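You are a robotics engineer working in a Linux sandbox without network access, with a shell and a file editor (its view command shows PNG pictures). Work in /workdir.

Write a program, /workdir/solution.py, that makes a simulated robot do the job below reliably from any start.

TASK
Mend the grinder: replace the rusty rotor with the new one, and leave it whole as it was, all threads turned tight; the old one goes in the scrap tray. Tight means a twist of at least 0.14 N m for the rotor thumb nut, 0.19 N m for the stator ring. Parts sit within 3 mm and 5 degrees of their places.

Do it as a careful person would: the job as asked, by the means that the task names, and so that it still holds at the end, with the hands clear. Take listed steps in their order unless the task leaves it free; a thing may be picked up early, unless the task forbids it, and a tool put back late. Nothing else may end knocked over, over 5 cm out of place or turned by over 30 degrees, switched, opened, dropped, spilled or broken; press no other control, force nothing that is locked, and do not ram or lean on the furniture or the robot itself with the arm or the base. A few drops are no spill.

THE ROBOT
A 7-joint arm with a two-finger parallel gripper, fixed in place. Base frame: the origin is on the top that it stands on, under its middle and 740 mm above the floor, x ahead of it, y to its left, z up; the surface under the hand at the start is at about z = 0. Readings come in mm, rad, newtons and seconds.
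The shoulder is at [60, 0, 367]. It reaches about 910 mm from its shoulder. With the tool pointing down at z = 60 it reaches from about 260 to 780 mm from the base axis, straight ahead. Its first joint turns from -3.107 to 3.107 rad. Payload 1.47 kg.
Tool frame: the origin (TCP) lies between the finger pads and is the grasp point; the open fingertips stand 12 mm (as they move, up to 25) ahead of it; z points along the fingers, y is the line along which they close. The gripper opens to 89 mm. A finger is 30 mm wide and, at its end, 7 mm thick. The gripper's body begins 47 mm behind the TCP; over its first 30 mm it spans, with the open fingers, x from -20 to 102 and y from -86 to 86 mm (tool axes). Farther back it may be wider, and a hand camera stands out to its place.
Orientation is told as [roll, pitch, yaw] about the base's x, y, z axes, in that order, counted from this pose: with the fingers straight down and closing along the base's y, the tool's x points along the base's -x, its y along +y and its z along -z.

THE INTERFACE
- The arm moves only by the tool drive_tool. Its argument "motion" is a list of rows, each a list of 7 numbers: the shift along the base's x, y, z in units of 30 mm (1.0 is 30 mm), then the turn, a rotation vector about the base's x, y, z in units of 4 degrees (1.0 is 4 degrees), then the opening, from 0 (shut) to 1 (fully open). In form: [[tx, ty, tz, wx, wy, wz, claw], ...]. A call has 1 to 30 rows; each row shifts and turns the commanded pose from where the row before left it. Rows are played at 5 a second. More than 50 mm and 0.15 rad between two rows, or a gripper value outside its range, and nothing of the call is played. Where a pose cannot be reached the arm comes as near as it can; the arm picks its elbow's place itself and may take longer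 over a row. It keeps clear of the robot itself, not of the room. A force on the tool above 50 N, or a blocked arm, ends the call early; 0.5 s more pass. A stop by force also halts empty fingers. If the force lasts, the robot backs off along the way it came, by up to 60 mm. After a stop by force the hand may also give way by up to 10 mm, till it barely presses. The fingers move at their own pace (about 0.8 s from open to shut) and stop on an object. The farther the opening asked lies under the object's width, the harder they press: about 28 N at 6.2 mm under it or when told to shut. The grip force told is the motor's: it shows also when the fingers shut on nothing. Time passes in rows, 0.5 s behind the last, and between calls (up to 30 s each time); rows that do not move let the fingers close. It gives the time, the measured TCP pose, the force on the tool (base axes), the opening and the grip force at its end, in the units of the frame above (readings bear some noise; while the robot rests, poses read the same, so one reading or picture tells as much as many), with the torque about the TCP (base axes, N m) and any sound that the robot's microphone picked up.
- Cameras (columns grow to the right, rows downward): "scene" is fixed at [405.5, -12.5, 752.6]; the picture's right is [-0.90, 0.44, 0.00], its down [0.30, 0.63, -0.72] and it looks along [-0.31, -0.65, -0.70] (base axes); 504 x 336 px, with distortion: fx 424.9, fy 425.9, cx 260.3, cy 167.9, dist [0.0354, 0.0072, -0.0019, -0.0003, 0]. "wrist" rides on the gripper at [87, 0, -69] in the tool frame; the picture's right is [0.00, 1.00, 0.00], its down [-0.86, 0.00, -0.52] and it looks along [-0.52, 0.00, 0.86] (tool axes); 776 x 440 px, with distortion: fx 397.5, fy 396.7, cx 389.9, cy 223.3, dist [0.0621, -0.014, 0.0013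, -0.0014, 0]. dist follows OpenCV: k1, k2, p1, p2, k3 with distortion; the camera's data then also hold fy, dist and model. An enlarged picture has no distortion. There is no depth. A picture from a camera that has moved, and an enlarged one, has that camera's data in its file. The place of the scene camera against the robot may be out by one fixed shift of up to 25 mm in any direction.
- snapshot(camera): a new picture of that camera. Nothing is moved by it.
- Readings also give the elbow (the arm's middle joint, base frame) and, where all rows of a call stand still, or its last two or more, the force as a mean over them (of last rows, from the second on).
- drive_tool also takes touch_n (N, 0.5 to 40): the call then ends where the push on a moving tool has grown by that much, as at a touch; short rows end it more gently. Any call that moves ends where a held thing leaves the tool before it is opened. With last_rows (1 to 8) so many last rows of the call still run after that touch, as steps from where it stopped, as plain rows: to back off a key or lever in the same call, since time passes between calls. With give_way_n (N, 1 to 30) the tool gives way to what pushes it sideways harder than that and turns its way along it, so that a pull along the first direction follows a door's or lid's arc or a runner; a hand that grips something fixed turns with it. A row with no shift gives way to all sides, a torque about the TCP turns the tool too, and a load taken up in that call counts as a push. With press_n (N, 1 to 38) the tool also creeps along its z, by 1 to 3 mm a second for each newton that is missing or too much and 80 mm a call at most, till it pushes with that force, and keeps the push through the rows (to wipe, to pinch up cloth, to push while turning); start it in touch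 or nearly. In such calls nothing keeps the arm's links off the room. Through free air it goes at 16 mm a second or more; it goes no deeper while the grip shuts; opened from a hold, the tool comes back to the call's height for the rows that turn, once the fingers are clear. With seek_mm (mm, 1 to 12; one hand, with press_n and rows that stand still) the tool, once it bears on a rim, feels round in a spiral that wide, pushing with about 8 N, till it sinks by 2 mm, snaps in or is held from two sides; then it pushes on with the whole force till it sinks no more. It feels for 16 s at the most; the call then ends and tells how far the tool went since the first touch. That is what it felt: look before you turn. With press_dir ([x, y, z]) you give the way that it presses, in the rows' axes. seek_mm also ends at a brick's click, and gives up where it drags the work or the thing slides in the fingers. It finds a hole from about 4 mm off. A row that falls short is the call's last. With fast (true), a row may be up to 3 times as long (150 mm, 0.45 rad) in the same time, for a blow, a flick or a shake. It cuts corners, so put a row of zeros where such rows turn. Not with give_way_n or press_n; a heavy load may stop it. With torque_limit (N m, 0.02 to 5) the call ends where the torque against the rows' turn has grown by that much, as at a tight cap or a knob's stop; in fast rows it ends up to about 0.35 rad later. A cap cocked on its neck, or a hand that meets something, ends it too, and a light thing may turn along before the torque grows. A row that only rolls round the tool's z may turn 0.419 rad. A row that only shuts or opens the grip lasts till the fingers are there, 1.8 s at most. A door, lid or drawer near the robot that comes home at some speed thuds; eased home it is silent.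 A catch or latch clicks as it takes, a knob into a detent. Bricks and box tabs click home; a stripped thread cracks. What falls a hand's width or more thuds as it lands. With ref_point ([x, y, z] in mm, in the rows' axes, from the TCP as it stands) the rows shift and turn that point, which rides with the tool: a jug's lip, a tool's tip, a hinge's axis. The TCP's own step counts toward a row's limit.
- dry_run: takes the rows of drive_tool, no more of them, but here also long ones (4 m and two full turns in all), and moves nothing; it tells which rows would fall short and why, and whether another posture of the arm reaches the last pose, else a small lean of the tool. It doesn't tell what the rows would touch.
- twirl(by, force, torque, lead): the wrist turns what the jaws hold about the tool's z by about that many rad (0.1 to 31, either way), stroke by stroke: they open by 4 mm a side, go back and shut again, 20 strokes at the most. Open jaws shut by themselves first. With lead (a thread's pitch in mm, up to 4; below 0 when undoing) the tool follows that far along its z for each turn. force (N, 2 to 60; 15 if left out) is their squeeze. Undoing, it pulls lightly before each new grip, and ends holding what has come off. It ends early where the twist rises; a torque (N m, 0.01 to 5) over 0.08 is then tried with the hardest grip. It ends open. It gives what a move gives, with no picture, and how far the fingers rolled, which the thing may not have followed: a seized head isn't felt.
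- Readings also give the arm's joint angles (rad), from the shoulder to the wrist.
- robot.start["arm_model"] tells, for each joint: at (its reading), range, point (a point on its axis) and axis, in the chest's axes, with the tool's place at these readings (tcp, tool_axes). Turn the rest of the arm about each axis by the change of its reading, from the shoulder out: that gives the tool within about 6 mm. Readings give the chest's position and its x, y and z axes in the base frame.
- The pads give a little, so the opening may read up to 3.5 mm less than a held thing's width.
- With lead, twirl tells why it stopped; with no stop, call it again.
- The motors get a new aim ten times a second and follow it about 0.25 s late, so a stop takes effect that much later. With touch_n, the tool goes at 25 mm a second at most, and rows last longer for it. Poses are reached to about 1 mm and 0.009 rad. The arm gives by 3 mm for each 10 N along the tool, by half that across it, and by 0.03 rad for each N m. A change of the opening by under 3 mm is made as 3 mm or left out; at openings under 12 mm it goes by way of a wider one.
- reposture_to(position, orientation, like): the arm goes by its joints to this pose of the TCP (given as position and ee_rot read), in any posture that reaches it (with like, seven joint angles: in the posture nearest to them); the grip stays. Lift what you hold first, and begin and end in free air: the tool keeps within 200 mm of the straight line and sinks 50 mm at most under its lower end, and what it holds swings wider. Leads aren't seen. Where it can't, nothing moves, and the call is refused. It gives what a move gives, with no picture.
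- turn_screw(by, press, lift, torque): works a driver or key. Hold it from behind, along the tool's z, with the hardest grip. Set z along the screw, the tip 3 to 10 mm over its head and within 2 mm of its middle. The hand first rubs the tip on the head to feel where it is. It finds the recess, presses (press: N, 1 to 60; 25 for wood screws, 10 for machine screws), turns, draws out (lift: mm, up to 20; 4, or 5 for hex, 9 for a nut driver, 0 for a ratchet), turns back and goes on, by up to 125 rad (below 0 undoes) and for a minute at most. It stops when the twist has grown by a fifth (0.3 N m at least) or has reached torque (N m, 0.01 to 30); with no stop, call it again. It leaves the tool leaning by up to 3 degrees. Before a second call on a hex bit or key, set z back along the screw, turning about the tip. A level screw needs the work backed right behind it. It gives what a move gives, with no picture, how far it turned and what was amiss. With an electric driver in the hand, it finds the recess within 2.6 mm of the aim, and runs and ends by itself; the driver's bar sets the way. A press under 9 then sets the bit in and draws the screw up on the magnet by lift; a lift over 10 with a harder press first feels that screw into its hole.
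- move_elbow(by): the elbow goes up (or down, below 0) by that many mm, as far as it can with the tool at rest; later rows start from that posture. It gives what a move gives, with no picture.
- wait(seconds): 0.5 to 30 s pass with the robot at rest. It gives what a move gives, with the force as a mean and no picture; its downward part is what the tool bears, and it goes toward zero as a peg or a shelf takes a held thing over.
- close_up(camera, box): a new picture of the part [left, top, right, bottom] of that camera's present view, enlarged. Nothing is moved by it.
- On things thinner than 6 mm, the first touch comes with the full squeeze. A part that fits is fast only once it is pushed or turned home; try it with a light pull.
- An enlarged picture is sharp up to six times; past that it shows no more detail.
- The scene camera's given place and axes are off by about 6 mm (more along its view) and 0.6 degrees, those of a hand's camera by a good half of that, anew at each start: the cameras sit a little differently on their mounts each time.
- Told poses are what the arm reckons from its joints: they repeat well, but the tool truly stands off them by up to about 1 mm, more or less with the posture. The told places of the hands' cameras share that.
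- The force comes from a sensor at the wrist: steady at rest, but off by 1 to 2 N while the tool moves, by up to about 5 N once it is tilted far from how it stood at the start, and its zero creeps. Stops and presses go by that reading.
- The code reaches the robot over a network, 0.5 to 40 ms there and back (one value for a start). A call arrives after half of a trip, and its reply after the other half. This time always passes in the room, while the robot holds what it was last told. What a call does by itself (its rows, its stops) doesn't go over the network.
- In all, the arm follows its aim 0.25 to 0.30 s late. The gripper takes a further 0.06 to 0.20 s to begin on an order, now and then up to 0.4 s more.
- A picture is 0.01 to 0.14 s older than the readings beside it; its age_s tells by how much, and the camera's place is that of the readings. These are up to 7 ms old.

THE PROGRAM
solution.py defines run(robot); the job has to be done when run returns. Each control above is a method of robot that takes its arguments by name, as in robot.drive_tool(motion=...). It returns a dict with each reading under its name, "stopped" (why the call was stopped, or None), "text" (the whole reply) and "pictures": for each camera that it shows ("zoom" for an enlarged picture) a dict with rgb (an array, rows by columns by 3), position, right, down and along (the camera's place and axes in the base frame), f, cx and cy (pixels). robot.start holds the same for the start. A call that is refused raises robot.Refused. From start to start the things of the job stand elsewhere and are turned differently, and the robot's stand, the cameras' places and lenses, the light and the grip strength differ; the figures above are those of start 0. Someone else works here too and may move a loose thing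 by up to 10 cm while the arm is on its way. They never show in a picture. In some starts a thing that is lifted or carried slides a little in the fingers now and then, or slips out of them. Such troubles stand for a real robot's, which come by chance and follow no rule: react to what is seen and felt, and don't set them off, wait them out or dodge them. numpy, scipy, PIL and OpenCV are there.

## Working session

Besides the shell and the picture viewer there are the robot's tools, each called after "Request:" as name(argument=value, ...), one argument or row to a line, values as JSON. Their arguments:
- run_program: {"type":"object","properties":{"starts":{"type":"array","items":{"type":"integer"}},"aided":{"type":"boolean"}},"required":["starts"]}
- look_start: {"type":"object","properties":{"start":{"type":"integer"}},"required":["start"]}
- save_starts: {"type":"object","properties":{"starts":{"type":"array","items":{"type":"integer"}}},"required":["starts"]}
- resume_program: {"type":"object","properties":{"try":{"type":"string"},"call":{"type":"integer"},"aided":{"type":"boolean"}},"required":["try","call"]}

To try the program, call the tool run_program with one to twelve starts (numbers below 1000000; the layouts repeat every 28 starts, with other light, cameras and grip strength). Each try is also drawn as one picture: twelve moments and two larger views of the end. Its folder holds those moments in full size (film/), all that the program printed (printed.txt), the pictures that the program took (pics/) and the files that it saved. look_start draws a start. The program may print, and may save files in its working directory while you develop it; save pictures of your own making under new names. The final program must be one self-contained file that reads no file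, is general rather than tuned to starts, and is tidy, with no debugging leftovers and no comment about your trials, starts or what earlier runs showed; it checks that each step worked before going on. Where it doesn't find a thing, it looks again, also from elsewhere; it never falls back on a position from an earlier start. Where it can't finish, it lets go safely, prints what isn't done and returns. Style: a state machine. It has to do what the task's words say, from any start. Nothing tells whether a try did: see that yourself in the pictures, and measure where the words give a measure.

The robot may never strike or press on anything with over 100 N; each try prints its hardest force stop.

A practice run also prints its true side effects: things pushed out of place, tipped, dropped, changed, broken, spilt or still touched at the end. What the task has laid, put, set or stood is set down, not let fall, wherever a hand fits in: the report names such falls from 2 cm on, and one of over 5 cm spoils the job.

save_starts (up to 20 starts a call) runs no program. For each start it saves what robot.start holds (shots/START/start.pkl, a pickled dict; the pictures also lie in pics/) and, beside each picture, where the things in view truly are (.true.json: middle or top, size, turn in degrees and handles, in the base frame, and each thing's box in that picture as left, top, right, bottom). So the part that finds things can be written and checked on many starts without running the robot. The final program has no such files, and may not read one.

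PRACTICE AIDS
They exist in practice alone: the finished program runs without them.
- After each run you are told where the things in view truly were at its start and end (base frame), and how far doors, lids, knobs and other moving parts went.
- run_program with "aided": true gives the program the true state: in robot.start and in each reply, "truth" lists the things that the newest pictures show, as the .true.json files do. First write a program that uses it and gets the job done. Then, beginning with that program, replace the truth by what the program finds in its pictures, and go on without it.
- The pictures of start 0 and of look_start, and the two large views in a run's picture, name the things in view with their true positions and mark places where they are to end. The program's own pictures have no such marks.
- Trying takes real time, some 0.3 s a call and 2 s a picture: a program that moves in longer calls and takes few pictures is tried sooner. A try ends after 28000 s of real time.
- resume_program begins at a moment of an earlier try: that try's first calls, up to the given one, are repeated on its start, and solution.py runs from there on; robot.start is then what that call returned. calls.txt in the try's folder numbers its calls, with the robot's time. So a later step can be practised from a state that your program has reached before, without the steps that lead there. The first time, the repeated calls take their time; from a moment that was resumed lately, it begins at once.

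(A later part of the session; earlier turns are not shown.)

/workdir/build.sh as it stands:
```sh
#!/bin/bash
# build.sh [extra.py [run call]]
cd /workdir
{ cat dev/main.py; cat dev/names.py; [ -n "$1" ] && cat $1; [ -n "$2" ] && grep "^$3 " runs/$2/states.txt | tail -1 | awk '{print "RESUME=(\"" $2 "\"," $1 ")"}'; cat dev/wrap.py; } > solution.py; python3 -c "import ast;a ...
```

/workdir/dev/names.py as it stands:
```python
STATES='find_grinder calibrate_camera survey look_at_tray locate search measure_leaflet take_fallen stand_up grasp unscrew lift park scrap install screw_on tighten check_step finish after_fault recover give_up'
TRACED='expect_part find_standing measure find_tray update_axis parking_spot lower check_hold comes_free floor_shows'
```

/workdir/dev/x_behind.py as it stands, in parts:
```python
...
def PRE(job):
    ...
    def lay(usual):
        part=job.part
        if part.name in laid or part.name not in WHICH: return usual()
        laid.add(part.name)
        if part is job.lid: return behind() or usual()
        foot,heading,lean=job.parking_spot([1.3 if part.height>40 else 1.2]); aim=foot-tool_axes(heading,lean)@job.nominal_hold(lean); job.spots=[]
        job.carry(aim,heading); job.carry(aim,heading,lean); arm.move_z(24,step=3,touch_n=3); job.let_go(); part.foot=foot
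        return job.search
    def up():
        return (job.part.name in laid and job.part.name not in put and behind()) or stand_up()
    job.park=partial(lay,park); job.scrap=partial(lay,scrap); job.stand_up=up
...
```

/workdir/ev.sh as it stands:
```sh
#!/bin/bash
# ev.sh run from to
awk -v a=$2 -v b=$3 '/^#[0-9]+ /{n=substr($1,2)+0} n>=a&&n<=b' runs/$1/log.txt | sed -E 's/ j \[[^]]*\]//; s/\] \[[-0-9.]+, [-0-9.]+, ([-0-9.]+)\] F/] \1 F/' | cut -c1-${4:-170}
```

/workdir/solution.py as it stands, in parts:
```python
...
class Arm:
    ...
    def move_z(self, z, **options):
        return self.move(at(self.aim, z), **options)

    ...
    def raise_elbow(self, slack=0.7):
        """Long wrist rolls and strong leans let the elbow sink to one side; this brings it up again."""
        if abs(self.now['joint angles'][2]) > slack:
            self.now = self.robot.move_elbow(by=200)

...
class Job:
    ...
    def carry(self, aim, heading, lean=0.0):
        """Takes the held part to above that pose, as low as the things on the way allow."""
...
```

```bash
cd /workdir && for s in 4 22 24; do echo "=== $s"; awk '/== stand_up/{f=1} f' runs/056_start$s/log.txt | grep -E '^#|==|parking' | sed -E 's/ F \[[^]]*\] Tz [-0-9.]+//' | cut -c1-170 | head -50; done
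```

```text
=== 4
== stand_up [new rotor]
   . parking_spot [1.2, 1.05] 0 -> ([220.49, -536.67, 9.0], 0.42, 1.20) 
#31 dr20 t42 [209.7, -541.8, 143.8] [0.002, 0.002, -2.719] j [-1.6, 0.6, 0.3, 1.8, -0.2, 0.8, -1.6] w 88.7 0 E 587 
#32 mo t43 [209.8, -541.3, 143.6] [0.002, 0.002, -2.721] j [-1.6, 0.6, 0.3, 1.8, -0.2, 0.8, -1.6] w 88.7 0 E 587 out of reach, approached as far as the arm can: row 1
#33 dr8 t45 [209.9, -541.3, 121.4] [0.002, 0.348, -2.723] j [-1.8, 0.7, 0.5, 1.8, 0.1, 0.8, -1.9] w 88.7 0 E 559 
#34 mo t46 [209.4, -541.7, 121.0] [0.002, 0.349, -2.723] j [-1.7, 0.7, 0.3, 1.8, 0.2, 0.8, -2.0] w 88.7 0 E 564 out of reach, approached as far as the arm can: row 1
#35 dr7 t48 [209.7, -541.7, 80.6] [0.002, 0.703, -2.716] j [-1.9, 0.9, 0.4, 1.6, 0.3, 1.0, -2.2] w 88.7 0 E 501 
#36 mo t49 [209.5, -541.8, 81.0] [0.004, 0.701, -2.716] j [-1.8, 0.9, 0.4, 1.6, 0.4, 1.0, -2.2] w 88.7 0 E 506 out of reach, approached as far as the arm can: row 1
#37 dr4 t50 [209.3, -541.5, 73.4] [0.011, 1.053, -2.712] j [-1.9, 1.2, 0.4, 1.3, 0.5, 1.3, -2.3] w 88.7 0 E 437 
#38 mo t51 [209.4, -541.4, 73.4] [0.011, 1.051, -2.712] j [-1.8, 1.1, 0.3, 1.3, 0.7, 1.4, -2.4] w 88.7 0 E 445 out of reach, approached as far as the arm can: row 1
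#39 dr3 t52 [209.0, -540.9, 66.2] [0.004, 1.204, -2.716] j [-1.9, 1.3, 0.3, 1.1, 0.7, 1.5, -2.4] w 88.7 0 E 402 
#40 dr8 t54 [209.6, -541.5, 45.0] [0.005, 1.202, -2.714] j [-1.8, 1.3, 0.3, 1.1, 0.7, 1.5, -2.4] w 88.7 0 E 383 
#41 dr1 t55 [209.6, -541.5, 45.1] [0.005, 1.202, -2.714] j [-1.8, 1.3, 0.3, 1.1, 0.7, 1.5, -2.4] w 88.7 0 E 383 
#42 dr3 t56 [209.7, -541.6, 89.5] [0.008, 1.201, -2.714] j [-1.9, 1.2, 0.3, 1.2, 0.7, 1.5, -2.4] w 88.7 0 E 421 
#43 dr4 t57 [209.9, -541.0, 250.0] [0.003, 1.199, -2.719] j [-1.9, 0.9, 0.4, 1.4, 0.7, 1.6, -2.2] w 88.7 0 E 516 
#44 dr4 t59 [209.9, -540.9, 380.1] [0.009, 1.199, -2.716] j [-1.9, 0.7, 0.4, 1.3, 0.8, 1.8, -2.1] w 88.7 0 E 556 
#45 re t62 [194.1, -481.3, 379.8] [0.0, -0.002, 1.839] j [-1.3, 0.1, 0.1, 1.8, -0.0, 1.3, 0.0] w 88.7 0 E 655 
#46 dr5 t63 [322.9, -511.7, 240.0] [-0.002, 0.002, 2.077] j [-1.1, 0.4, 0.0, 1.7, -0.0, 1.0, -0.0] w 88.7 0 E 611 
#47 dr2 t64 [322.7, -511.2, 239.8] [-0.003, 0.004, 2.077] j [-1.1, 0.4, 0.0, 1.7, -0.0, 1.0, -0.0] w 88.7 0 E 611 
== stand_up [new rotor]
   . parking_spot [1.3, 1.05] 0 -> ([460.49, -520.67, 9.0], -2.22, 1.05) 
#48 dr19 t72 [466.7, -512.7, 143.5] [-0.004, 0.003, 0.93] j [-0.8, 0.8, -0.1, 1.3, 0.1, 1.0, 1.3] w 88.7 0 E 523 
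#49 dr7 t74 [466.2, -512.5, 73.0] [0.002, 0.354, 0.93] j [-0.5, 1.0, -0.4, 1.4, -0.1, 0.7, 1.5] w 88.7 0 E 489 
#50 mo t75 [465.8, -513.0, 73.2] [0.002, 0.354, 0.928] j [-0.7, 0.9, -0.2, 1.4, -0.3, 0.8, 1.7] w 88.7 0 E 495 out of reach, approached as far as the arm can: row 1
#51 dr4 t76 [466.1, -512.6, 77.3] [0.003, 0.701, 0.93] j [-0.4, 1.0, -0.4, 1.4, -0.5, 0.8, 2.0] w 88.7 0 E 475 
#52 mo t77 [466.1, -512.8, 77.2] [0.003, 0.701, 0.93] j [-0.6, 1.0, -0.2, 1.4, -0.7, 0.9, 2.0] w 88.7 0 E 480 out of reach, approached as far as the arm can: row 1
#53 dr4 t78 [465.9, -512.8, 77.3] [0.0, 1.054, 0.925] j [-0.4, 1.2, -0.4, 1.3, -0.8, 1.0, 2.2] w 88.7 0 E 435 
#54 mo t79 [466.7, -512.5, 76.6] [0.002, 1.052, 0.925] j [-0.5, 1.2, -0.2, 1.3, -1.0, 1.1, 2.3] w 88.7 0 E 439 out of reach, approached as far as the arm can: row 1
#55 dr2 t80 [466.8, -512.8, 76.2] [0.002, 1.052, 0.925] j [-0.5, 1.2, -0.2, 1.3, -1.0, 1.1, 2.3] w 88.7 0 E 438 
#56 dr11 t83 [466.0, -512.7, 45.2] [0.002, 1.052, 0.925] j [-0.5, 1.2, -0.2, 1.2, -1.0, 1.1, 2.3] w 88.7 0 E 416 
#57 dr1 t84 [465.9, -512.7, 45.4] [0.002, 1.052, 0.925] j [-0.5, 1.2, -0.2, 1.2, -1.0, 1.1, 2.3] w 88.7 0 E 416 
#58 dr3 t85 [466.1, -512.6, 90.3] [0.003, 1.053, 0.93] j [-0.5, 1.1, -0.2, 1.3, -1.0, 1.1, 2.3] w 88.7 0 E 451 
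#59 dr4 t86 [466.7, -512.6, 251.2] [0.0, 1.052, 0.927] j [-0.5, 0.8, -0.2, 1.4, -1.0, 1.2, 2.1] w 88.7 0 E 538 
#60 dr4 t88 [466.5, -512.9, 379.7] [0.005, 1.051, 0.932] j [-0.4, 0.6, -0.2, 1.3, -0.9, 1.4, 1.9] w 88.7 0 E 572 
#61 re t90 [370.7, -391.2, 379.6] [0.0, 0.004, 2.242] j [-0.9, 0.1, -0.0, 1.8, 0.0, 1.3, -0.0] w 88.7 0 E 656 
#62 dr5 t92 [323.6, -511.2, 240.1] [-0.004, -0.009, 2.072] j [-1.0, 0.4, -0.1, 1.7, 0.1, 1.0, -0.1] w 88.7 0 E 610 
#63 dr2 t93 [323.8, -511.0, 240.4] [-0.004, -0.005, 2.07] j [-1.0, 0.4, -0.1, 1.7, 0.1, 1.0, -0.1] w 88.7 0 E 610 
== stand_up [new rotor]
   . parking_spot [1.2, 1.05] 0 -> ([652.49, -344.67, 9.0], 0.57, 1.20) 
#64 dr28 t102 [644.0, -351.2, 96.9] [0.0, -0.007, -2.574] j [-0.7, 1.0, 0.2, 1.1, -0.2, 1.0, -1.0] w 88.7 0 E 469 
#65 dr4 t104 [643.8, -350.5, 83.3] [0.0, 0.347, -2.569] j [-0.9, 1.0, 0.5, 1.4, -0.1, 0.7, -1.2] w 88.7 0 E 477 
#66 mo t105 [643.9, -350.6, 83.5] [0.002, 0.345, -2.569] j [-0.9, 1.0, 0.4, 1.4, 0.0, 0.7, -1.3] w 88.7 0 E 482 out of reach, approached as far as the arm can: row 1
#67 dr4 t106 [643.4, -351.5, 72.0] [0.002, 0.698, -2.568] j [-1.2, 1.1, 0.7, 1.4, 0.2, 0.6, -1.6] w 88.7 0 E 451 
#68 mo t107 [644.0, -350.8, 72.2] [0.004, 0.698, -2.566] j [-0.8, 1.0, 0.2, 1.4, 0.8, 0.7, -1.9] w 88.7 0 E 477 out of reach, approached as far as the arm can: row 1
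#69 dr4 t109 [643.1, -351.2, 70.4] [0.005, 1.044, -2.566] j [-1.1, 1.2, 0.4, 1.4, 1.0, 0.8, -2.2] w 88.7 0 E 442 
#70 mo t110 [643.6, -351.4, 70.0] [0.003, 1.044, -2.564] j [-1.0, 1.1, 0.2, 1.3, 1.1, 0.9, -2.3] w 88.7 0 E 446 out of reach, approached as far as the arm can: row 1
#71 dr3 t111 [643.6, -351.3, 68.1] [0.004, 1.198, -2.566] j [-1.0, 1.2, 0.3, 1.3, 1.2, 1.0, -2.4] w 88.7 0 E 422 
#72 dr8 t113 [643.5, -351.3, 44.4] [0.002, 1.199, -2.565] j [-1.0, 1.3, 0.3, 1.2, 1.2, 1.0, -2.4] w 88.7 0 E 402 
#73 dr1 t114 [643.5, -351.5, 44.9] [0.004, 1.199, -2.565] j [-1.0, 1.3, 0.3, 1.2, 1.2, 1.0, -2.4] w 88.7 0 E 402 
#74 dr3 t115 [642.7, -350.7, 89.0] [0.0, 1.199, -2.569] j [-1.0, 1.2, 0.3, 1.3, 1.2, 1.0, -2.4] w 88.7 0 E 439 
=== 22
== stand_up [new rotor]
   . parking_spot [1.2, 1.05] 0 -> ([529.28, -72.11, 9.0], 1.25, 1.20) 
#31 dr16 t38 [525.7, -82.9, 144.2] [0.002, 0.0, -1.897] j [-0.1, 0.3, -0.1, 2.2, 0.1, 0.6, -1.5] w 88.9 0 E 630 
#32 dr8 t40 [526.3, -82.3, 121.9] [0.002, 0.351, -1.896] j [-0.3, 0.4, 0.1, 2.2, 0.6, 0.6, -2.0] w 88.9 0 E 619 
#33 dr6 t42 [526.2, -82.2, 85.1] [0.0, 0.698, -1.892] j [-0.6, 0.6, 0.2, 2.1, 0.9, 0.8, -2.4] w 88.9 0 E 584 
#34 dr4 t43 [526.0, -83.3, 74.2] [0.004, 1.051, -1.894] j [-0.8, 0.8, 0.3, 2.0, 1.0, 1.1, -2.6] w 88.9 0 E 537 
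#35 mo t44 [525.9, -83.2, 74.2] [0.004, 1.051, -1.895] j [-0.8, 0.8, 0.3, 2.0, 1.0, 1.1, -2.6] w 88.9 0 E 537 out of reach, approached as far as the arm can: row 1
#36 dr3 t45 [526.4, -82.7, 67.7] [0.007, 1.2, -1.892] j [-0.9, 0.9, 0.3, 1.9, 1.0, 1.2, -2.7] w 88.9 0 E 507 
#37 dr8 t48 [526.0, -82.3, 45.0] [0.006, 1.2, -1.892] j [-0.9, 1.0, 0.3, 1.9, 1.0, 1.2, -2.7] w 88.9 0 E 490 
#38 dr1 t48 [526.0, -82.4, 45.2] [0.007, 1.201, -1.892] j [-0.9, 1.0, 0.3, 1.9, 1.0, 1.2, -2.7] w 88.9 0 E 490 
#39 dr3 t49 [525.8, -82.0, 90.3] [0.004, 1.199, -1.895] j [-0.9, 0.8, 0.3, 1.9, 1.0, 1.2, -2.7] w 88.9 0 E 524 
#40 dr4 t51 [526.3, -82.0, 250.4] [-0.002, 1.199, -1.895] j [-0.9, 0.4, 0.3, 2.0, 1.0, 1.4, -2.4] w 88.9 0 E 611 
#41 dr4 t52 [526.0, -82.4, 380.1] [0.0, 1.201, -1.894] j [-1.0, 0.2, 0.3, 2.0, 1.0, 1.6, -2.2] w 88.9 0 E 644 
#42 re t55 [552.1, -87.2, 380.4] [0.002, -0.001, 2.967] j [-0.3, 0.1, 0.1, 1.8, -0.0, 1.3, 0.0] w 88.9 0 E 655 
#43 dr4 t56 [590.3, 9.9, 240.0] [-0.002, 0.0, -3.079] j [-0.1, 0.3, 0.1, 1.9, -0.0, 0.9, -0.0] w 88.9 0 E 632 
#44 dr2 t58 [589.9, 10.1, 239.7] [-0.003, 0.002, -3.079] j [-0.1, 0.3, 0.1, 1.9, -0.0, 0.9, -0.0] w 88.9 0 E 633 
== stand_up [new rotor]
   . parking_spot [1.3, 1.05] 0 -> ([657.28, 199.89, 9.0], 1.72, 1.30) 
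#45 dr23 t65 [659.3, 187.8, 64.5] [-0.006, 0.002, -1.419] j [0.0, 0.9, 0.3, 1.5, -0.4, 0.8, -1.2] w 88.9 0 E 500 
#46 mo t66 [659.3, 188.3, 64.6] [-0.004, 0.002, -1.421] j [0.1, 0.9, 0.2, 1.5, -0.2, 0.8, -1.3] w 88.9 0 E 505 out of reach, approached as far as the arm can: row 1
#47 dr4 t67 [659.5, 188.1, 72.6] [0.002, 0.349, -1.422] j [-0.1, 0.9, 0.4, 1.5, -0.0, 0.7, -1.6] w 88.9 0 E 500 
#48 mo t68 [659.5, 188.4, 72.8] [0.002, 0.349, -1.422] j [-0.0, 0.9, 0.3, 1.5, 0.2, 0.7, -1.7] w 88.9 0 E 507 out of reach, approached as far as the arm can: row 1
#49 dr4 t69 [659.2, 188.5, 77.1] [0.0, 0.703, -1.417] j [-0.3, 1.0, 0.5, 1.5, 0.3, 0.8, -2.0] w 88.9 0 E 476 
#50 mo t71 [659.6, 188.4, 77.0] [0.0, 0.703, -1.417] j [0.1, 1.0, 0.0, 1.4, 0.8, 1.0, -2.2] w 88.9 0 E 492 out of reach, approached as far as the arm can: row 1
#51 dr4 t72 [658.9, 188.2, 86.5] [0.0, 1.047, -1.417] j [-0.1, 1.1, 0.2, 1.3, 0.9, 1.2, -2.3] w 88.9 0 E 453 
#52 dr5 t74 [658.7, 188.6, 73.9] [0.002, 1.302, -1.412] j [-0.2, 1.3, 0.3, 1.1, 1.0, 1.4, -2.4] w 88.9 0 E 391 
#53 dr10 t76 [659.4, 188.2, 43.5] [0.003, 1.302, -1.41] j [-0.2, 1.4, 0.3, 1.0, 1.0, 1.4, -2.4] w 88.9 0 E 362 
#54 dr1 t77 [659.3, 188.2, 43.7] [0.004, 1.302, -1.412] j [-0.2, 1.4, 0.3, 1.0, 1.0, 1.4, -2.4] w 88.9 0 E 363 
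#55 dr3 t78 [658.7, 188.7, 89.2] [0.002, 1.302, -1.414] j [-0.2, 1.3, 0.3, 1.2, 1.0, 1.4, -2.4] w 88.9 0 E 405 
#56 dr4 t79 [658.7, 188.7, 249.0] [-0.003, 1.3, -1.419] j [-0.3, 0.9, 0.3, 1.4, 1.0, 1.4, -2.2] w 88.9 0 E 509 
#57 dr4 t81 [659.2, 188.5, 378.4] [-0.002, 1.3, -1.417] j [-0.3, 0.7, 0.3, 1.3, 1.0, 1.5, -2.0] w 88.9 0 E 555 
#58 re t84 [536.6, 150.2, 380.0] [-0.004, 0.0, -2.84] j [0.3, 0.1, 0.1, 1.8, 0.0, 1.3, 0.0] w 88.9 0 E 655 
#59 dr5 t85 [590.8, 9.6, 239.8] [0.0, -0.003, -3.078] j [0.1, 0.3, -0.1, 1.9, 0.0, 0.9, -0.1] w 88.9 0 E 632 
#60 dr2 t86 [590.4, 10.0, 239.8] [0.002, -0.003, -3.077] j [0.1, 0.3, -0.1, 1.9, 0.0, 0.9, -0.1] w 88.9 0 E 632 
== stand_up [new rotor]
   . parking_spot [1.2, 1.05] 0 -> ([689.28, 71.89, 9.0], -1.29, 1.20) 
#61 dr22 t92 [686.6, 82.8, 143.8] [0.003, 0.0, 1.857] j [0.3, 0.8, -0.3, 1.5, 0.2, 0.9, 1.3] w 88.9 0 E 539 
#62 mo t93 [686.6, 82.6, 143.6] [0.003, 0.0, 1.857] j [0.3, 0.8, -0.3, 1.5, 0.2, 0.9, 1.3] w 88.9 0 E 539 out of reach, approached as far as the arm can: row 1
#63 dr4 t95 [686.1, 82.6, 140.1] [0.005, 0.349, 1.859] j [0.6, 0.8, -0.5, 1.5, -0.0, 0.8, 1.6] w 88.9 0 E 531 
#64 mo t96 [686.3, 82.2, 140.3] [0.005, 0.349, 1.857] j [0.5, 0.8, -0.3, 1.5, -0.1, 0.8, 1.6] w 88.9 0 E 537 out of reach, approached as far as the arm can: row 1
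#65 dr6 t97 [686.2, 83.5, 129.3] [0.002, 0.7, 1.857] j [0.7, 0.9, -0.5, 1.5, -0.4, 0.9, 1.9] w 88.9 0 E 506 
#66 mo t98 [686.6, 82.8, 129.1] [0.002, 0.7, 1.857] j [0.6, 0.9, -0.4, 1.5, -0.5, 0.9, 2.0] w 88.9 0 E 510 out of reach, approached as far as the arm can: row 1
#67 dr6 t100 [686.5, 82.6, 113.1] [0.017, 1.051, 1.868] j [0.8, 1.1, -0.5, 1.3, -0.6, 1.1, 2.1] w 88.9 0 E 451 
#68 mo t101 [687.1, 82.5, 113.9] [0.009, 1.051, 1.862] j [0.5, 1.0, -0.1, 1.3, -1.0, 1.3, 2.3] w 88.9 0 E 468 out of reach, approached as far as the arm can: row 1
#69 dr7 t103 [686.0, 82.5, 79.4] [0.004, 1.197, 1.852] j [0.6, 1.2, -0.2, 1.2, -1.0, 1.4, 2.4] w 88.9 0 E 416 
#70 dr12 t106 [686.8, 82.4, 45.5] [0.004, 1.197, 1.852] j [0.6, 1.3, -0.2, 1.1, -1.0, 1.4, 2.4] w 88.9 0 E 387 
#71 dr1 t107 [686.7, 82.4, 45.5] [0.003, 1.198, 1.853] j [0.6, 1.3, -0.2, 1.1, -1.0, 1.4, 2.4] w 88.9 0 E 387 
#72 dr3 t108 [685.9, 82.1, 89.7] [0.007, 1.197, 1.857] j [0.6, 1.2, -0.2, 1.2, -1.0, 1.4, 2.4] w 88.9 0 E 425 
#73 dr4 t109 [686.3, 82.8, 250.5] [0.007, 1.201, 1.861] j [0.6, 0.8, -0.2, 1.4, -1.1, 1.4, 2.2] w 88.9 0 E 522 
#74 dr4 t111 [686.2, 82.6, 381.0] [0.007, 1.201, 1.861] j [0.6, 0.7, -0.2, 1.3, -1.1, 1.6, 2.0] w 88.9 0 E 562 
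=== 24
== stand_up [new rotor]
   . parking_spot [1.2, 1.05] 0 -> ([406.68, -462.24, 9.0], -1.93, 1.20) 
#30 dr15 t36 [410.4, -450.9, 144.1] [0.002, 0.0, 1.222] j [-0.9, 0.6, -0.0, 1.8, 0.0, 0.8, 1.0] w 88.8 0 E 585 
#31 dr6 t38 [411.0, -451.2, 122.1] [0.0, 0.351, 1.216] j [-0.6, 0.6, -0.3, 2.0, -0.4, 0.5, 1.4] w 88.8 0 E 585 
#32 mo t39 [411.1, -451.3, 122.2] [0.0, 0.351, 1.216] j [-0.6, 0.6, -0.3, 2.0, -0.4, 0.5, 1.4] w 88.8 0 E 585 out of reach, approached as far as the arm can: row 1
#33 dr7 t40 [410.5, -451.4, 72.3] [0.007, 0.698, 1.22] j [-0.1, 0.9, -0.7, 2.0, -0.6, 0.3, 1.9] w 88.8 0 E 527 
#34 mo t42 [411.0, -452.1, 72.1] [0.004, 0.701, 1.22] j [-0.6, 0.7, -0.2, 1.9, -1.2, 0.6, 2.3] w 88.8 0 E 553 out of reach, approached as far as the arm can: row 1
#35 dr4 t43 [411.0, -451.5, 70.0] [0.002, 1.053, 1.218] j [-0.4, 0.8, -0.3, 1.9, -1.4, 0.8, 2.6] w 88.8 0 E 523 
#36 mo t44 [411.0, -451.3, 70.3] [0.002, 1.051, 1.218] j [-0.6, 0.8, -0.0, 1.9, -1.6, 1.0, 2.6] w 88.8 0 E 528 out of reach, approached as far as the arm can: row 1
#37 dr3 t45 [411.2, -451.0, 67.2] [0.011, 1.203, 1.227] j [-0.5, 0.9, -0.0, 1.8, -1.6, 1.1, 2.7] w 88.8 0 E 508 
#38 dr8 t48 [410.4, -451.5, 44.3] [0.011, 1.203, 1.225] j [-0.5, 1.0, -0.0, 1.8, -1.6, 1.1, 2.7] w 88.8 0 E 490 
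#39 dr1 t48 [410.6, -451.5, 44.7] [0.009, 1.201, 1.223] j [-0.5, 1.0, -0.0, 1.8, -1.6, 1.1, 2.7] w 88.8 0 E 490 
#40 dr3 t49 [410.2, -451.3, 89.9] [0.01, 1.201, 1.225] j [-0.5, 0.8, -0.0, 1.9, -1.6, 1.1, 2.7] w 88.8 0 E 524 
#41 dr4 t51 [409.6, -450.8, 250.2] [0.014, 1.199, 1.23] j [-0.5, 0.4, -0.0, 2.0, -1.5, 1.1, 2.4] w 88.8 0 E 612 
#42 dr4 t52 [410.3, -451.3, 379.4] [0.012, 1.199, 1.228] j [-0.5, 0.2, -0.0, 2.0, -1.4, 1.2, 2.1] w 88.8 0 E 645 
#43 re t55 [365.9, -395.7, 380.5] [0.0, 0.0, 2.232] j [-0.8, 0.1, -0.1, 1.8, 0.0, 1.3, -0.0] w 88.8 0 E 655 
#44 dr6 t57 [308.7, -556.0, 240.3] [-0.002, 0.0, 1.971] j [-1.0, 0.6, -0.1, 1.5, 0.1, 1.1, -0.0] w 88.8 0 E 589 
#45 dr2 t58 [308.1, -554.7, 239.2] [0.0, 0.002, 1.971] j [-1.0, 0.5, -0.1, 1.6, 0.1, 1.0, -0.0] w 88.8 0 E 590 
#46 dr2 t59 [308.4, -555.7, 240.1] [0.0, 0.002, 1.971] j [-1.0, 0.6, -0.1, 1.5, 0.1, 1.1, -0.0] w 88.8 0 E 590 
== stand_up [new rotor]
   . parking_spot [1.3, 1.05] 0 -> ([438.68, -382.24, 9.0], -1.79, 1.30) 
#47 dr23 t66 [441.4, -371.2, 65.4] [0.0, -0.001, 1.349] j [-0.6, 0.7, -0.2, 2.0, 0.2, 0.5, 0.9] w 88.8 0 E 569 
#48 dr4 t68 [441.7, -371.1, 73.2] [0.001, 0.349, 1.351] j [-0.2, 0.7, -0.5, 2.1, -0.1, 0.3, 1.3] w 88.8 0 E 567 
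#49 mo t69 [441.4, -371.4, 74.0] [0.0, 0.349, 1.349] j [-0.3, 0.6, -0.4, 2.1, -0.2, 0.3, 1.4] w 88.8 0 E 573 out of reach, approached as far as the arm can: row 1
#50 dr4 t70 [441.5, -371.0, 77.8] [0.0, 0.7, 1.353] j [0.2, 0.9, -0.9, 2.2, -0.4, 0.2, 1.8] w 88.8 0 E 526 
#51 mo t72 [442.1, -371.7, 78.1] [-0.002, 0.702, 1.351] j [-0.4, 0.6, -0.2, 2.1, -1.3, 0.5, 2.4] w 88.8 0 E 573 out of reach, approached as far as the arm can: row 1
#52 dr4 t73 [442.3, -371.4, 77.6] [-0.001, 1.049, 1.349] j [-0.2, 0.8, -0.3, 2.0, -1.4, 0.8, 2.7] w 88.8 0 E 544 
#53 mo t74 [442.3, -371.6, 77.8] [-0.003, 1.049, 1.347] j [-0.4, 0.7, -0.1, 2.0, -1.5, 1.0, 2.7] w 88.8 0 E 550 out of reach, approached as far as the arm can: row 1
#54 dr3 t75 [441.7, -370.7, 74.8] [-0.003, 1.298, 1.346] j [-0.2, 0.9, -0.1, 2.0, -1.6, 1.2, 2.8] w 88.8 0 E 514 
#55 dr10 t78 [441.5, -371.0, 44.8] [-0.002, 1.298, 1.347] j [-0.2, 1.0, -0.1, 1.9, -1.6, 1.2, 2.9] w 88.8 0 E 489 
#56 dr1 t78 [441.7, -371.1, 45.1] [-0.004, 1.299, 1.346] j [-0.2, 1.0, -0.1, 1.9, -1.6, 1.2, 2.9] w 88.8 0 E 490 
#57 dr3 t79 [441.8, -370.9, 90.5] [-0.002, 1.298, 1.347] j [-0.2, 0.8, -0.1, 2.0, -1.6, 1.2, 2.8] w 88.8 0 E 525 
#58 dr4 t81 [441.2, -371.1, 249.8] [0.002, 1.297, 1.352] j [-0.2, 0.4, -0.1, 2.2, -1.5, 1.2, 2.5] w 88.8 0 E 618 
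#59 dr4 t82 [441.3, -370.9, 380.3] [-0.002, 1.297, 1.349] j [-0.2, 0.1, -0.1, 2.2, -1.4, 1.3, 2.2] w 88.8 0 E 652 
#60 re t85 [418.8, -348.7, 380.3] [0.002, 0.0, 2.372] j [-0.7, 0.1, -0.1, 1.8, 0.0, 1.3, -0.0] w 88.8 0 E 655 
#61 dr7 t87 [308.2, -556.4, 240.5] [-0.002, 0.0, 1.974] j [-1.0, 0.6, -0.2, 1.5, 0.1, 1.1, -0.0] w 88.8 0 E 589 
#62 dr2 t88 [308.1, -555.5, 240.1] [0.001, 0.002, 1.976] j [-1.0, 0.6, -0.2, 1.5, 0.1, 1.1, -0.0] w 88.8 0 E 590 
== stand_up [new rotor]
   . parking_spot [1.2, 1.05] 0 -> ([454.68, -302.24, 9.0], -1.65, 1.20) 
#63 dr27 t96 [455.7, -291.1, 64.8] [0.002, 0.0, 1.485] j [-0.5, 0.6, -0.2, 2.1, 0.2, 0.5, 0.9] w 88.8 0 E 587 
#64 dr4 t98 [455.4, -291.3, 70.0] [-0.002, 0.345, 1.485] j [0.0, 0.6, -0.6, 2.3, -0.1, 0.2, 1.3] w 88.8 0 E 581 
#65 mo t99 [456.1, -290.7, 70.7] [-0.002, 0.349, 1.485] j [-0.1, 0.6, -0.5, 2.3, -0.3, 0.2, 1.5] w 88.8 0 E 586 out of reach, approached as far as the arm can: row 1
#66 dr4 t100 [455.9, -290.7, 71.6] [-0.005, 0.703, 1.485] j [0.5, 0.9, -0.9, 2.3, -0.4, 0.1, 1.9] w 88.8 0 E 531 
#67 mo t102 [456.0, -291.3, 71.5] [-0.003, 0.698, 1.485] j [-0.2, 0.6, -0.2, 2.2, -1.4, 0.5, 2.5] w 88.8 0 E 586 out of reach, approached as far as the arm can: row 1
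#68 dr4 t103 [455.3, -290.7, 69.7] [-0.014, 1.051, 1.476] j [-0.0, 0.7, -0.3, 2.2, -1.5, 0.8, 2.8] w 88.8 0 E 556 
#69 mo t104 [455.3, -290.8, 69.6] [-0.012, 1.049, 1.478] j [-0.0, 0.7, -0.3, 2.2, -1.5, 0.8, 2.8] w 88.8 0 E 556 out of reach, approached as far as the arm can: row 1
#70 dr3 t105 [455.8, -291.3, 66.7] [0.003, 1.196, 1.492] j [0.0, 0.8, -0.3, 2.1, -1.5, 1.0, 2.9] w 88.8 0 E 534 
#71 dr8 t107 [455.7, -291.3, 44.2] [0.005, 1.196, 1.494] j [0.0, 0.9, -0.3, 2.1, -1.5, 1.0, 2.9] w 88.8 0 E 516 
#72 dr1 t108 [455.7, -291.4, 44.6] [0.003, 1.196, 1.492] j [0.0, 0.9, -0.3, 2.1, -1.5, 1.0, 2.9] w 88.8 0 E 516 
#73 dr3 t109 [455.2, -291.4, 89.8] [0.005, 1.196, 1.494] j [0.1, 0.7, -0.3, 2.2, -1.5, 1.0, 2.8] w 88.8 0 E 551 
```

```bash
cd /workdir && diff dev/main_v7.py dev/main.py
```

```text
29c29,30
< BACK_OF_BOARD = 200.0       # v behind which the leaflet stands
---
> BACK_OF_BOARD = 185.0       # v behind which the leaflet stands
> LEAFLET_WIDTH = 420.0
89a91,106
> @dataclass
> class Leaflet:
>     """Its foot in the grinder's frame. Till that is measured, all the room behind the board counts as taken."""
>     middle: tuple = (0.0, BACK_OF_BOARD + 25)
>     turn: float = 0.0
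>     half_width: float = 330.0
> 
>     def offsets(self, uv):
>         """How far places are along its foot and behind it."""
>         return (uv - self.middle) @ unit(self.turn + np.array([0, np.pi / 2])).T
> 
>     def covers(self, uv):
>         along, behind = self.offsets(uv)
>         return abs(along) < self.half_width and behind > -10
> 
> 
292a310,313
> def without_specks(mask, size):
>     return cv2.morphologyEx(mask.astype(np.uint8), cv2.MORPH_OPEN, np.ones((size, size)))
> 
> 
304c325
<     green = cv2.morphologyEx(view.shows(GREEN, at(plan, BOARD_Z)).astype(np.uint8), cv2.MORPH_OPEN, np.ones((3, 3)))
---
>     green = without_specks(view.shows(GREEN, at(plan, BOARD_Z)), 3)
537,539c558,560
<     def raise_elbow(self):
<         """Long wrist rolls let the elbow sink to one side; this brings it up again."""
<         if abs(self.now['joint angles'][2]) > 0.7:
---
>     def raise_elbow(self, slack=0.7):
>         """Long wrist rolls and strong leans let the elbow sink to one side; this brings it up again."""
>         if abs(self.now['joint angles'][2]) > slack:
595a617,618
>         self.leaflet = Leaflet()
>         self.rows = [45, -110]  # v of the rows of places in which a lost part is sought
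650,661d672
<         blocks = [  # middle (u, v), half sizes, radius of the corners, top
<             ((0, 56), (60, 114), 0, PLATE_Z + 2),
<             ((0, 115), (40, 60), 0, MOTOR_TOP),
<             ((50, 115), (15, 25), 0, SWITCH_TOP),
<             ((-55, -22), (22, 12), 0, FLANGE_TOP),
<             ((0, 0), (0, 0), 45, FLANGE_TOP),
<             ((0, 0), (0, 0), 30, self.column_top()),
<             (self.to_grinder(self.tray), (57, 57), 0, TRAY_TOP),
<             (self.to_grinder((0, 0)), (0, 0), 200, ROBOT_FOOT_TOP)]
<         blocks += [((0, BACK_OF_BOARD + 100 + top / 2), (330, 120), 0, top) for top in LEAFLET_STEPS]
<         blocks += [(self.to_grinder(part.foot), (0, 0), r, part.foot[2] + h)
<                    for part in self.others() for r, h in part.profile]
663c674,687
<         outside = np.array([np.abs(uv - middle) - half for middle, half, *_ in blocks])
---
>         blocks = [  # the points as seen from its middle, half sizes, radius of the corners, top
>             (uv - (0, 56), (60, 114), 0, PLATE_Z + 2),
>             (uv - (0, 115), (40, 60), 0, MOTOR_TOP),
>             (uv - (50, 115), (15, 25), 0, SWITCH_TOP),
>             (uv - (-55, -22), (22, 12), 0, FLANGE_TOP),
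>             (uv, (0, 0), 45, FLANGE_TOP),
>             (uv, (0, 0), 30, self.column_top()),
>             (uv - self.to_grinder(self.tray), (57, 57), 0, TRAY_TOP),
>             (uv - self.to_grinder((0, 0)), (0, 0), 200, ROBOT_FOOT_TOP)]
>         blocks += [(self.leaflet.offsets(uv) - (0, 90 + top / 2), (self.leaflet.half_width, 120), 0, top)
>                    for top in LEAFLET_STEPS]
>         blocks += [(uv - self.to_grinder(part.foot), (0, 0), r, part.foot[2] + h)
>                    for part in self.others() for r, h in part.profile]
>         outside = np.array([np.abs(offsets) - half for offsets, half, *_ in blocks])
703c727,729
<         usable = (inside > self.part.radius + 5) & (others > 75) & (distance > near - 60) & (distance < far)
---
>         radius = self.part.radius
>         usable = (inside > radius - 4) & (others > radius + 36) & (distance > near - 90) & (distance < far)
>         cramped = (inside <= radius + 5) | (others <= 75) | (distance <= near - 60)
705a732
>         cost += 200 * cramped
707c734
<             cost += 12 * (off_line(other.foot, self.axis, spots) < self.part.radius + other.radius + 10)
---
>             cost += 12 * (off_line(other.foot, self.axis, spots) < radius + other.radius + 10)
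709c736
<             cost += 12 * (off_line(spots, self.axis, end) < self.part.radius + self.new_rotor.radius + 10)
---
>             cost += 12 * (off_line(spots, self.axis, end) < radius + self.new_rotor.radius + 10)
728,730c755,758
<         return np.select([(np.abs(uv - (0, 56)) < (60, 114)).all(-1),
<                           np.abs(uv - self.to_grinder(self.tray)).max(-1) < 50,
<                           filled(bare)[cells[..., 0], cells[..., 1]]], [PLATE_Z, TRAY_Z, BOARD_Z], TABLE_Z)
---
>         on_plate = (np.abs(uv - (0, 56)) < (60, 114)).all(-1)
>         in_tray = np.abs(uv - self.to_grinder(self.tray)).max(-1) < 50
>         on_board = filled(without_specks(bare, 7))[cells[..., 0], cells[..., 1]]
>         return np.select([on_plate, in_tray, on_board], [PLATE_Z, TRAY_Z, BOARD_Z], TABLE_Z)
743a772,775
>     def over_leaflet(self, *places):
>         """If one of the places is behind the board, the TCP's height at which the gripper's body clears the leaflet."""
>         return LEAFLET_STEPS[-1] - 40 if self.to_grinder(places)[:, 1].max() > BACK_OF_BOARD else 0.0
> 
747c779
<         cruise = max(self.column_top(), MOTOR_TOP) + FINGER_AHEAD + 22
---
>         cruise = max(max(self.column_top(), MOTOR_TOP) + FINGER_AHEAD + 22, self.over_leaflet(arm.aim, aim))
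997c1029
<             if spread < 6 and not missed and not taken and self.to_grinder(foot)[1] < BACK_OF_BOARD:
---
>             if spread < 6 and not missed and not taken and not self.leaflet.covers(self.to_grinder(foot)):
1000a1033,1037
>     def least_likeness(self, pose):
>         """Steel hardly stands out from the bare table, so there a fainter sight of the part is worth one try."""
>         faint = self.floor_at(pose) == TABLE_Z and all(apart(pose, spot) > 15 for spot in self.missed)
>         return self.part.likeness - 0.07 * faint
> 
1007c1044
<             if score > part.likeness - 0.09:
---
>             if score and score > self.least_likeness(guess) - 0.09:
1010c1047
<                 views = list(self.views_round(guess, z))
---
>                 views = list(self.views_round(guess, max(z, self.over_leaflet(guess[:3]))))
1012c1049
<                 if score > part.likeness:
---
>                 if score and score > self.least_likeness(pose):
1018c1055
<         """Looks for the part from high up: round the place where it was last, along the board, and in front of it."""
---
>         """Looks for the part from high up: round the place where it was last, then along the board and beside it."""
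1023c1060
<         for place in self.to_base([(u, min(v, 80))] + [(other, row) for row in (45, -110) for other in along]):
---
>         for place in self.to_base([(u, min(v, BACK_OF_BOARD))] + [(x, row) for row in self.rows for x in along]):
1030a1068,1069
>         if BACK_OF_BOARD not in self.rows:
>             return self.measure_leaflet
1035a1075,1092
>     def measure_leaflet(self):
>         """Finds the leaflet's foot, a long straight edge on the table, so that the search can go on in front of it."""
>         plan = grid((0, 300), 200, 2.0)
>         edges, counts = 0, 1
>         for place in self.to_base([(-130, BACK_OF_BOARD), (130, BACK_OF_BOARD)]):
>             for view in self.views_round(place, 280):
>                 rgb, seen = view.colours(at(self.to_base(plan), TABLE_Z))
>                 edges, counts = edges - edge_field(rgb).real * seen, counts + seen
>         edges *= (self.floor_at(self.to_base(plan - (0, 20))) == TABLE_Z) / counts     # not the board's own edge
>         feet = np.array(list(product(range(-150, 151, 10), range(210, 340, 2), np.arange(-0.42, 0.43, 0.015))))
>         lines = feet[:, None, :2] + unit(feet[:, 2:]) * LEAFLET_WIDTH * np.linspace(-0.5, 0.5, 40)[:, None]
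>         scores = edges[tuple(np.rint((lines - plan[0, 0]) / 2).astype(int).T)].mean(0)
>         if scores.max() > 0.35:
>             u, v, turn = feet[scores.argmax()]
>             self.leaflet = Leaflet((u, v - 5), turn, LEAFLET_WIDTH / 2 + 30)
>         self.rows.insert(0, BACK_OF_BOARD)
>         return self.search
> 
1109,1110c1166,1168
<         if lean:
<             self.carry(aim, heading, lean)
---
>         while arm.lean < lean:
>             arm.raise_elbow(slack=0.25)
>             self.carry(aim, heading, min(arm.lean + 0.35, lean))
```

```bash
cd /workdir && python3 - <<'E'
s=open('dev/x_behind.py').read()
s=s.replace("job.carry(aim,heading); job.carry(aim,heading,lean); arm.move_z(24","job.carry(aim,heading)\n        while arm.lean<lean:\n            arm.raise_elbow(slack=0.25); job.carry(aim,heading,min(arm.lean+0.35,lean))\n        arm.move_z(24")
open('dev/x_behind.py','w').write(s)
E
./build.sh dev/x_behind.py && grep -n "while arm.lean<lean" solution.py
```

```text
1442:        while arm.lean<lean:
```

Request:
run_program(
  starts=[4,16,22,24],
  aided=true,
)

```text
start 4: the program ran to its end; ended at 893 s after 437 calls; force stops 0; side effects: wc stator on the floor; picture: runs/057_start4/film.png
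truly, at the start (base frame, mm): new rotor middle [593.0, -464.0, 21.0], turned -130.0 degrees; grinder hopper middle [325.0, -480.0, 134.0], turned 0.0 degrees; hopper lid middle [325.0, -480.0, 165.0], turned 0.0 degrees; stator ring middle [325.0, -480.0, 89.0], turned 0.0 degrees; scrap top [55.0, -455.0, 13.0], turned 0.0 degrees; colloid grinder middle [318.0, -423.0, 56.0], turned 0.0 degrees; scrap tray middle [55.0, -455.0, 22.0], turned 0.0 degrees; grinder kit board middle [325.0, -435.0, 5.0], turned 0.0 degrees; grinder leaflet middle [345.0, -124.0, 133.0], turned 10.0 degrees
truly, at the end (base frame, mm): new rotor middle [593.0, -464.0, 21.0], turned -130.0 degrees; grinder hopper middle [158.0, -392.0, 34.0], turned 125.0 degrees; hopper lid middle [446.0, -410.0, 22.0], turned 27.0 degrees; rotor thumb nut middle [325.0, -480.0, 100.0], turned 0.0 degrees; stator ring middle [-324.0, -1609.0, -711.0], turned 146.0 degrees; rusty rotor middle [325.0, -480.0, 81.0], turned 0.0 degrees; scrap top [55.0, -455.0, 13.0], turned 0.0 degrees; colloid grinder middle [318.0, -423.0, 56.0], turned 0.0 degrees; grinder kit board middle [325.0, -435.0, 5.0], turned 0.0 degrees
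Not finished: the stator ring was not found. Still to do: stator ring to the board; thumb nut to the board; rusty rotor to the tray.
t 893 stator ring#308:stopped in row 14: the held thing left the to; stator ring#436:the stator ring was not found

start 16: the program ran to its end; ended at 1451 s after 820 calls; force stops 0; side effects: none; picture: runs/057_start16/film.png
truly, at the start (base frame, mm): new rotor middle [323.0, 362.0, 21.0], turned 5.0 degrees; grinder hopper middle [425.0, 330.0, 134.0], turned 180.0 degrees; hopper lid middle [425.0, 330.0, 165.0], turned 180.0 degrees; stator ring middle [425.0, 330.0, 89.0], turned 180.0 degrees; scrap top [695.0, 305.0, 13.0], turned 180.0 degrees; grinder leaflet middle [460.0, -32.0, 133.0], turned -173.0 degrees; colloid grinder middle [432.0, 273.0, 56.0], turned 180.0 degrees; grinder kit board middle [425.0, 285.0, 5.0], turned 180.0 degrees
truly, at the end (base frame, mm): new rotor middle [323.0, 362.0, 21.0], turned 5.0 degrees; grinder hopper middle [561.0, 339.0, 34.0], turned -71.0 degrees; hopper lid middle [594.0, 226.0, 22.0], turned -129.0 degrees; rotor thumb nut middle [209.0, 369.0, 16.0], turned -62.0 degrees; stator ring middle [274.0, 274.0, 39.0], turned -135.0 degrees; rusty rotor middle [696.0, 306.0, 25.0], turned -27.0 degrees; scrap top [695.0, 305.0, 13.0], turned 180.0 degrees; scrap tray middle [695.0, 305.0, 22.0], turned 180.0 degrees; colloid grinder middle [432.0, 273.0, 56.0], turned 180.0 degrees; grinder kit board middle [425.0, 285.0, 5.0], turned 180.0 degrees
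The grinder is whole and tight with its new rotor; the rusty one lies in the scrap tray.
t 1451 hopper lid#80:the fingers missed the hopper lid

start 22: the program ran to its end; ended at 1474 s after 809 calls; force stops 0; side effects: none; picture: runs/057_start22/film.png
truly, at the start (base frame, mm): new rotor middle [745.0, 186.0, 21.0], turned 106.0 degrees; grinder hopper middle [569.0, 32.0, 134.0], turned 45.0 degrees; hopper lid middle [569.0, 32.0, 165.0], turned 45.0 degrees; stator ring middle [569.0, 32.0, 89.0], turned 45.0 degrees; scrap top [361.0, -141.0, 13.0], turned 45.0 degrees; grinder leaflet middle [333.0, 295.0, 133.0], turned 52.0 degrees; colloid grinder middle [524.0, 67.0, 56.0], turned 45.0 degrees
truly, at the end (base frame, mm): new rotor middle [745.0, 186.0, 21.0], turned 106.0 degrees; grinder hopper middle [433.0, 7.0, 34.0], turned -100.0 degrees; hopper lid middle [643.0, 183.0, 22.0], turned -9.0 degrees; rotor thumb nut middle [562.0, 216.0, 16.0], turned -143.0 degrees; stator ring middle [498.0, -88.0, 39.0], turned -114.0 degrees; rusty rotor middle [360.0, -141.0, 25.0], turned -117.0 degrees; scrap top [361.0, -142.0, 13.0], turned 45.0 degrees; scrap tray middle [361.0, -142.0, 22.0], turned 45.0 degrees; colloid grinder middle [524.0, 67.0, 56.0], turned 45.0 degrees; grinder kit board middle [537.0, 64.0, 5.0], turned 45.0 degrees
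The grinder is whole and tight with its new rotor; the rusty one lies in the scrap tray.
t 1474 thumb nut#548:the thumb nut is not where it was left

start 24: the program ran to its end; ended at 1376 s after 758 calls; force stops 0; side effects: none; picture: runs/057_start24/film.png
truly, at the start (base frame, mm): new rotor middle [305.0, -393.0, 21.0], turned -142.0 degrees; grinder hopper middle [286.0, -534.0, 134.0], turned 45.0 degrees; hopper lid middle [286.0, -534.0, 165.0], turned 45.0 degrees; stator ring middle [286.0, -534.0, 89.0], turned 45.0 degrees; scrap top [78.0, -707.0, 13.0], turned 45.0 degrees; grinder leaflet middle [68.0, -313.0, 133.0], turned 46.0 degrees; colloid grinder middle [241.0, -499.0, 56.0], turned 45.0 degrees; scrap tray middle [78.0, -707.0, 22.0], turned 45.0 degrees; grinder kit board middle [254.0, -502.0, 5.0], turned 45.0 degrees
truly, at the end (base frame, mm): new rotor middle [305.0, -393.0, 21.0], turned -142.0 degrees; grinder hopper middle [87.0, -574.0, 34.0], turned 145.0 degrees; hopper lid middle [406.0, -446.0, 22.0], turned 36.0 degrees; rotor thumb nut middle [438.0, -303.0, 16.0], turned -179.0 degrees; stator ring middle [198.0, -670.0, 39.0], turned 135.0 degrees; rusty rotor middle [79.0, -707.0, 25.0], turned 5.0 degrees; scrap top [78.0, -707.0, 13.0], turned 45.0 degrees; scrap tray middle [78.0, -707.0, 22.0], turned 45.0 degrees; colloid grinder middle [241.0, -499.0, 56.0], turned 45.0 degrees; grinder kit board middle [254.0, -502.0, 5.0], turned 45.0 degrees; grinder leaflet middle [68.0, -313.0, 133.0], turned 46.0 degrees
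The grinder is whole and tight with its new rotor; the rusty one lies in the scrap tray.
t 1376 hopper lid#77:the fingers missed the hopper lid
```

```bash
cd /workdir && ./ev.sh 057_start4 285 320 210 | cut -c1-230
```

```text
#285 dr13 t482 [172.3, -549.6, 249.9] 0.169 F [0.1, 0.1, -0.1] Tz -0.01 w 77.6 0 E 619 
#286 dr2 t483 [172.6, -549.8, 249.9] 0.173 F [0.18, 0.12, -0.14] Tz -0.01 w 77.6 0 E 619 
   . settle 1 [0.34, -0.2, -0.1]
#287 snapshot wrist 
#288 dr26 t489 [268.7, -521.3, 250.0] -2.731 F [0.3, 0.2, -0.1] Tz -0.02 w 77.6 0 E 620 
#289 dr2 t490 [268.2, -521.0, 250.1] -2.735 F [0.08, 0.29, 0.16] Tz -0.01 w 77.6 0 E 620 
   . settle 1 [0.16, -0.02, 0.1]
#290 snapshot wrist 
   . find_standing (., ., .) [220.57, -536.69] -> None 
   . best_pose stator ring 87724 (0.65, [214.07, -545.29, 35.6, -0.9, -0.44, 0.02]) 8.9s
   . best_pose stator ring 37296 (0.29, [340.57, -479.79, 144.0, 0.0, -0.02, 1.0]) 5.6s
#291 dr14 t509 [217.9, -558.1, 157.7] 1.842 F [0.0, 0.3, -0.1] Tz -0.01 w 77.6 0 E 584 
#292 dr2 t510 [217.9, -557.9, 157.5] 1.845 F [0.06, 0.55, 0.31] Tz -0.02 w 77.6 0 E 584 
   . settle 1 [0.35, -0.29, 0.5]
#293 snapshot wrist 
#294 dr13 t514 [202.7, -548.4, 157.8] 0.223 F [-0.3, 0.4, 0.0] Tz -0.02 w 77.6 0 E 586 
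#295 dr2 t514 [202.2, -548.4, 157.6] 0.225 F [0.01, 0.17, 0.2] Tz -0.02 w 77.6 0 E 586 
   . settle 1 [0.55, 0.0, 0.6]
#296 snapshot wrist 
#297 dr25 t520 [227.0, -540.9, 157.2] -2.815 F [-0.1, 0.3, 0.2] Tz -0.02 w 77.6 0 E 592 
#298 dr2 t521 [227.3, -540.8, 157.4] -2.815 F [-0.07, 0.35, 0.09] Tz -0.01 w 77.6 0 E 593 
#299 dr2 t522 [226.4, -541.7, 157.4] -2.815 F [-0.3, 0.7, 0.1] Tz -0.01 w 77.6 0 E 592 
   . settle 2 [0.12, -0.25, 0.4]
#300 snapshot wrist 
   . best_pose stator ring 1373 (0.63, [214.07, -545.69, 37.94, -0.91, -0.42, 0.04]) 1.8s
== take_fallen [stator ring] [214.07, -545.69, 37.94, -0.91, -0.42, 0.04]
#301 dr24 t529 [214.7, -546.5, 155.0] 0.396 F [0.3, 0.3, 0.1] Tz -0.01 w 74.3 0 E 586 
#302 dr2 t530 [214.7, -546.5, 152.8] 0.398 F [-0.2, 0.3, 0.1] Tz 0.0 w 74.3 0 E 585 
#303 dr2 t531 [214.0, -545.8, 151.7] 0.398 F [0.0, 0.3, -0.1] Tz 0.0 w 74.3 0 E 585 
   . settle 2 [-0.07, -0.11, -0.3]
#304 dr2 t532 [213.5, -546.1, 109.4] 0.4 F [0.0, 0.5, 0.5] Tz -0.01 w 74.3 0 E 567 
#305 dr12 t535 [213.2, -546.1, 45.5] 0.398 F [-0.1, 0.2, 0.1] Tz 0.0 w 74.3 0 E 534 
#306 dr1 t537 [213.3, -545.7, 45.8] 0.398 F [-1.14, -0.33, 0.31] Tz -0.02 w 57.2 28 E 534 
      ~ stator ring [215.0, -545.0, 38.0] tilt 90 yaw -67.0 rel [1.7, 0.7, -7.8]
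#307 dr2 t538 [213.5, -545.1, 51.8] 0.398 F [0.1, 0.7, -3.6] Tz -0.02 w 57.2 28 E 538 
      ~ stator ring [215.0, -544.0, 44.0] tilt 90 yaw -67.0 rel [1.5, 1.1, -7.8]
#308 dr30 t541 [314.0, -481.5, 156.2] 0.771 F [0.0, -0.1, 0.2] Tz -0.01 w 0.0 21 E 601 stopped in row 14: the held thing left the tool;M
      ~ stator ring [204.0, -714.0, -128.0] tilt 87 yaw 81.0 rel [-110.0, -232.5, -284.2]
== after_fault [stator ring] stopped in row 14: the held thing left the tool; the commanded pose is now the measured one
== recover [stator ring]
#309 dr1 t543 [314.1, -481.6, 156.2] 0.771 F [-0.2, 0.1, 0.2] Tz -0.01 w 77.6 0 E 601 heard: thud, thud
      ~ stator ring [-878.0, -1030.0, -707.0] tilt 99 yaw -91.0 rel [-1192.1, -548.4, -863.2]
#310 dr3 t544 [314.2, -481.2, 200.6] 0.771 F [-0.1, 0.3, 0.2] Tz -0.01 w 77.6 0 E 615 
      ~ stator ring [-670.0, -1363.0, -711.0] tilt 90 yaw -36.0 rel [-984.2, -881.8, -911.6]
== search [stator ring]
#311 dr2 t545 [313.0, -481.6, 249.7] 0.771 F [0.1, 0.2, -0.2] Tz -0.01 w 77.6 0 E 627 
      ~ stator ring [-437.0, -1533.0, -711.0] tilt 90 yaw 144.0 rel [-750.0, -1051.4, -960.7]
#312 dr10 t547 [336.4, -525.2, 249.6] 2.058 F [-0.2, 0.5, 0.3] Tz 0.0 w 77.6 0 E 601 
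      ~ stator ring [-317.0, -1614.0, -711.0] tilt 90 yaw 146.0 rel [-653.4, -1088.8, -960.6]
#313 dr2 t548 [336.5, -524.9, 249.6] 2.056 F [-0.31, 0.41, 0.23] Tz -0.01 w 77.6 0 E 601 
      ~ stator ring [-324.0, -1609.0, -711.0] tilt 90 yaw 146.0 rel [-660.5, -1084.1, -960.6]
#314 dr2 t549 [337.5, -526.3, 250.3] 2.056 F [-0.1, -0.4, 0.4] Tz -0.01 w 77.6 0 E 600 
   . settle 2 [0.19, -0.57, 0.3]
#315 snapshot wrist 
#316 dr14 t552 [269.5, -503.9, 250.5] 0.365 F [-0.5, 0.8, 0.5] Tz -0.01 w 77.6 0 E 625 
#317 dr2 t553 [269.4, -503.8, 250.4] 0.367 F [-0.19, 0.5, 0.2] Tz -0.01 w 77.6 0 E 625 
   . settle 1 [0.29, -0.29, 0.4]
#318 snapshot wrist 
#319 dr27 t559 [358.2, -457.6, 250.8] -2.534 F [0.2, 0.3, 0.3] Tz -0.01 w 77.6 0 E 628 
#320 dr2 t560 [357.9, -457.7, 250.6] -2.538 F [-0.08, 0.42, 0.11] Tz -0.01 w 77.6 0 E 628 
   . settle 1 [0.37, -0.8, 0.6]
```

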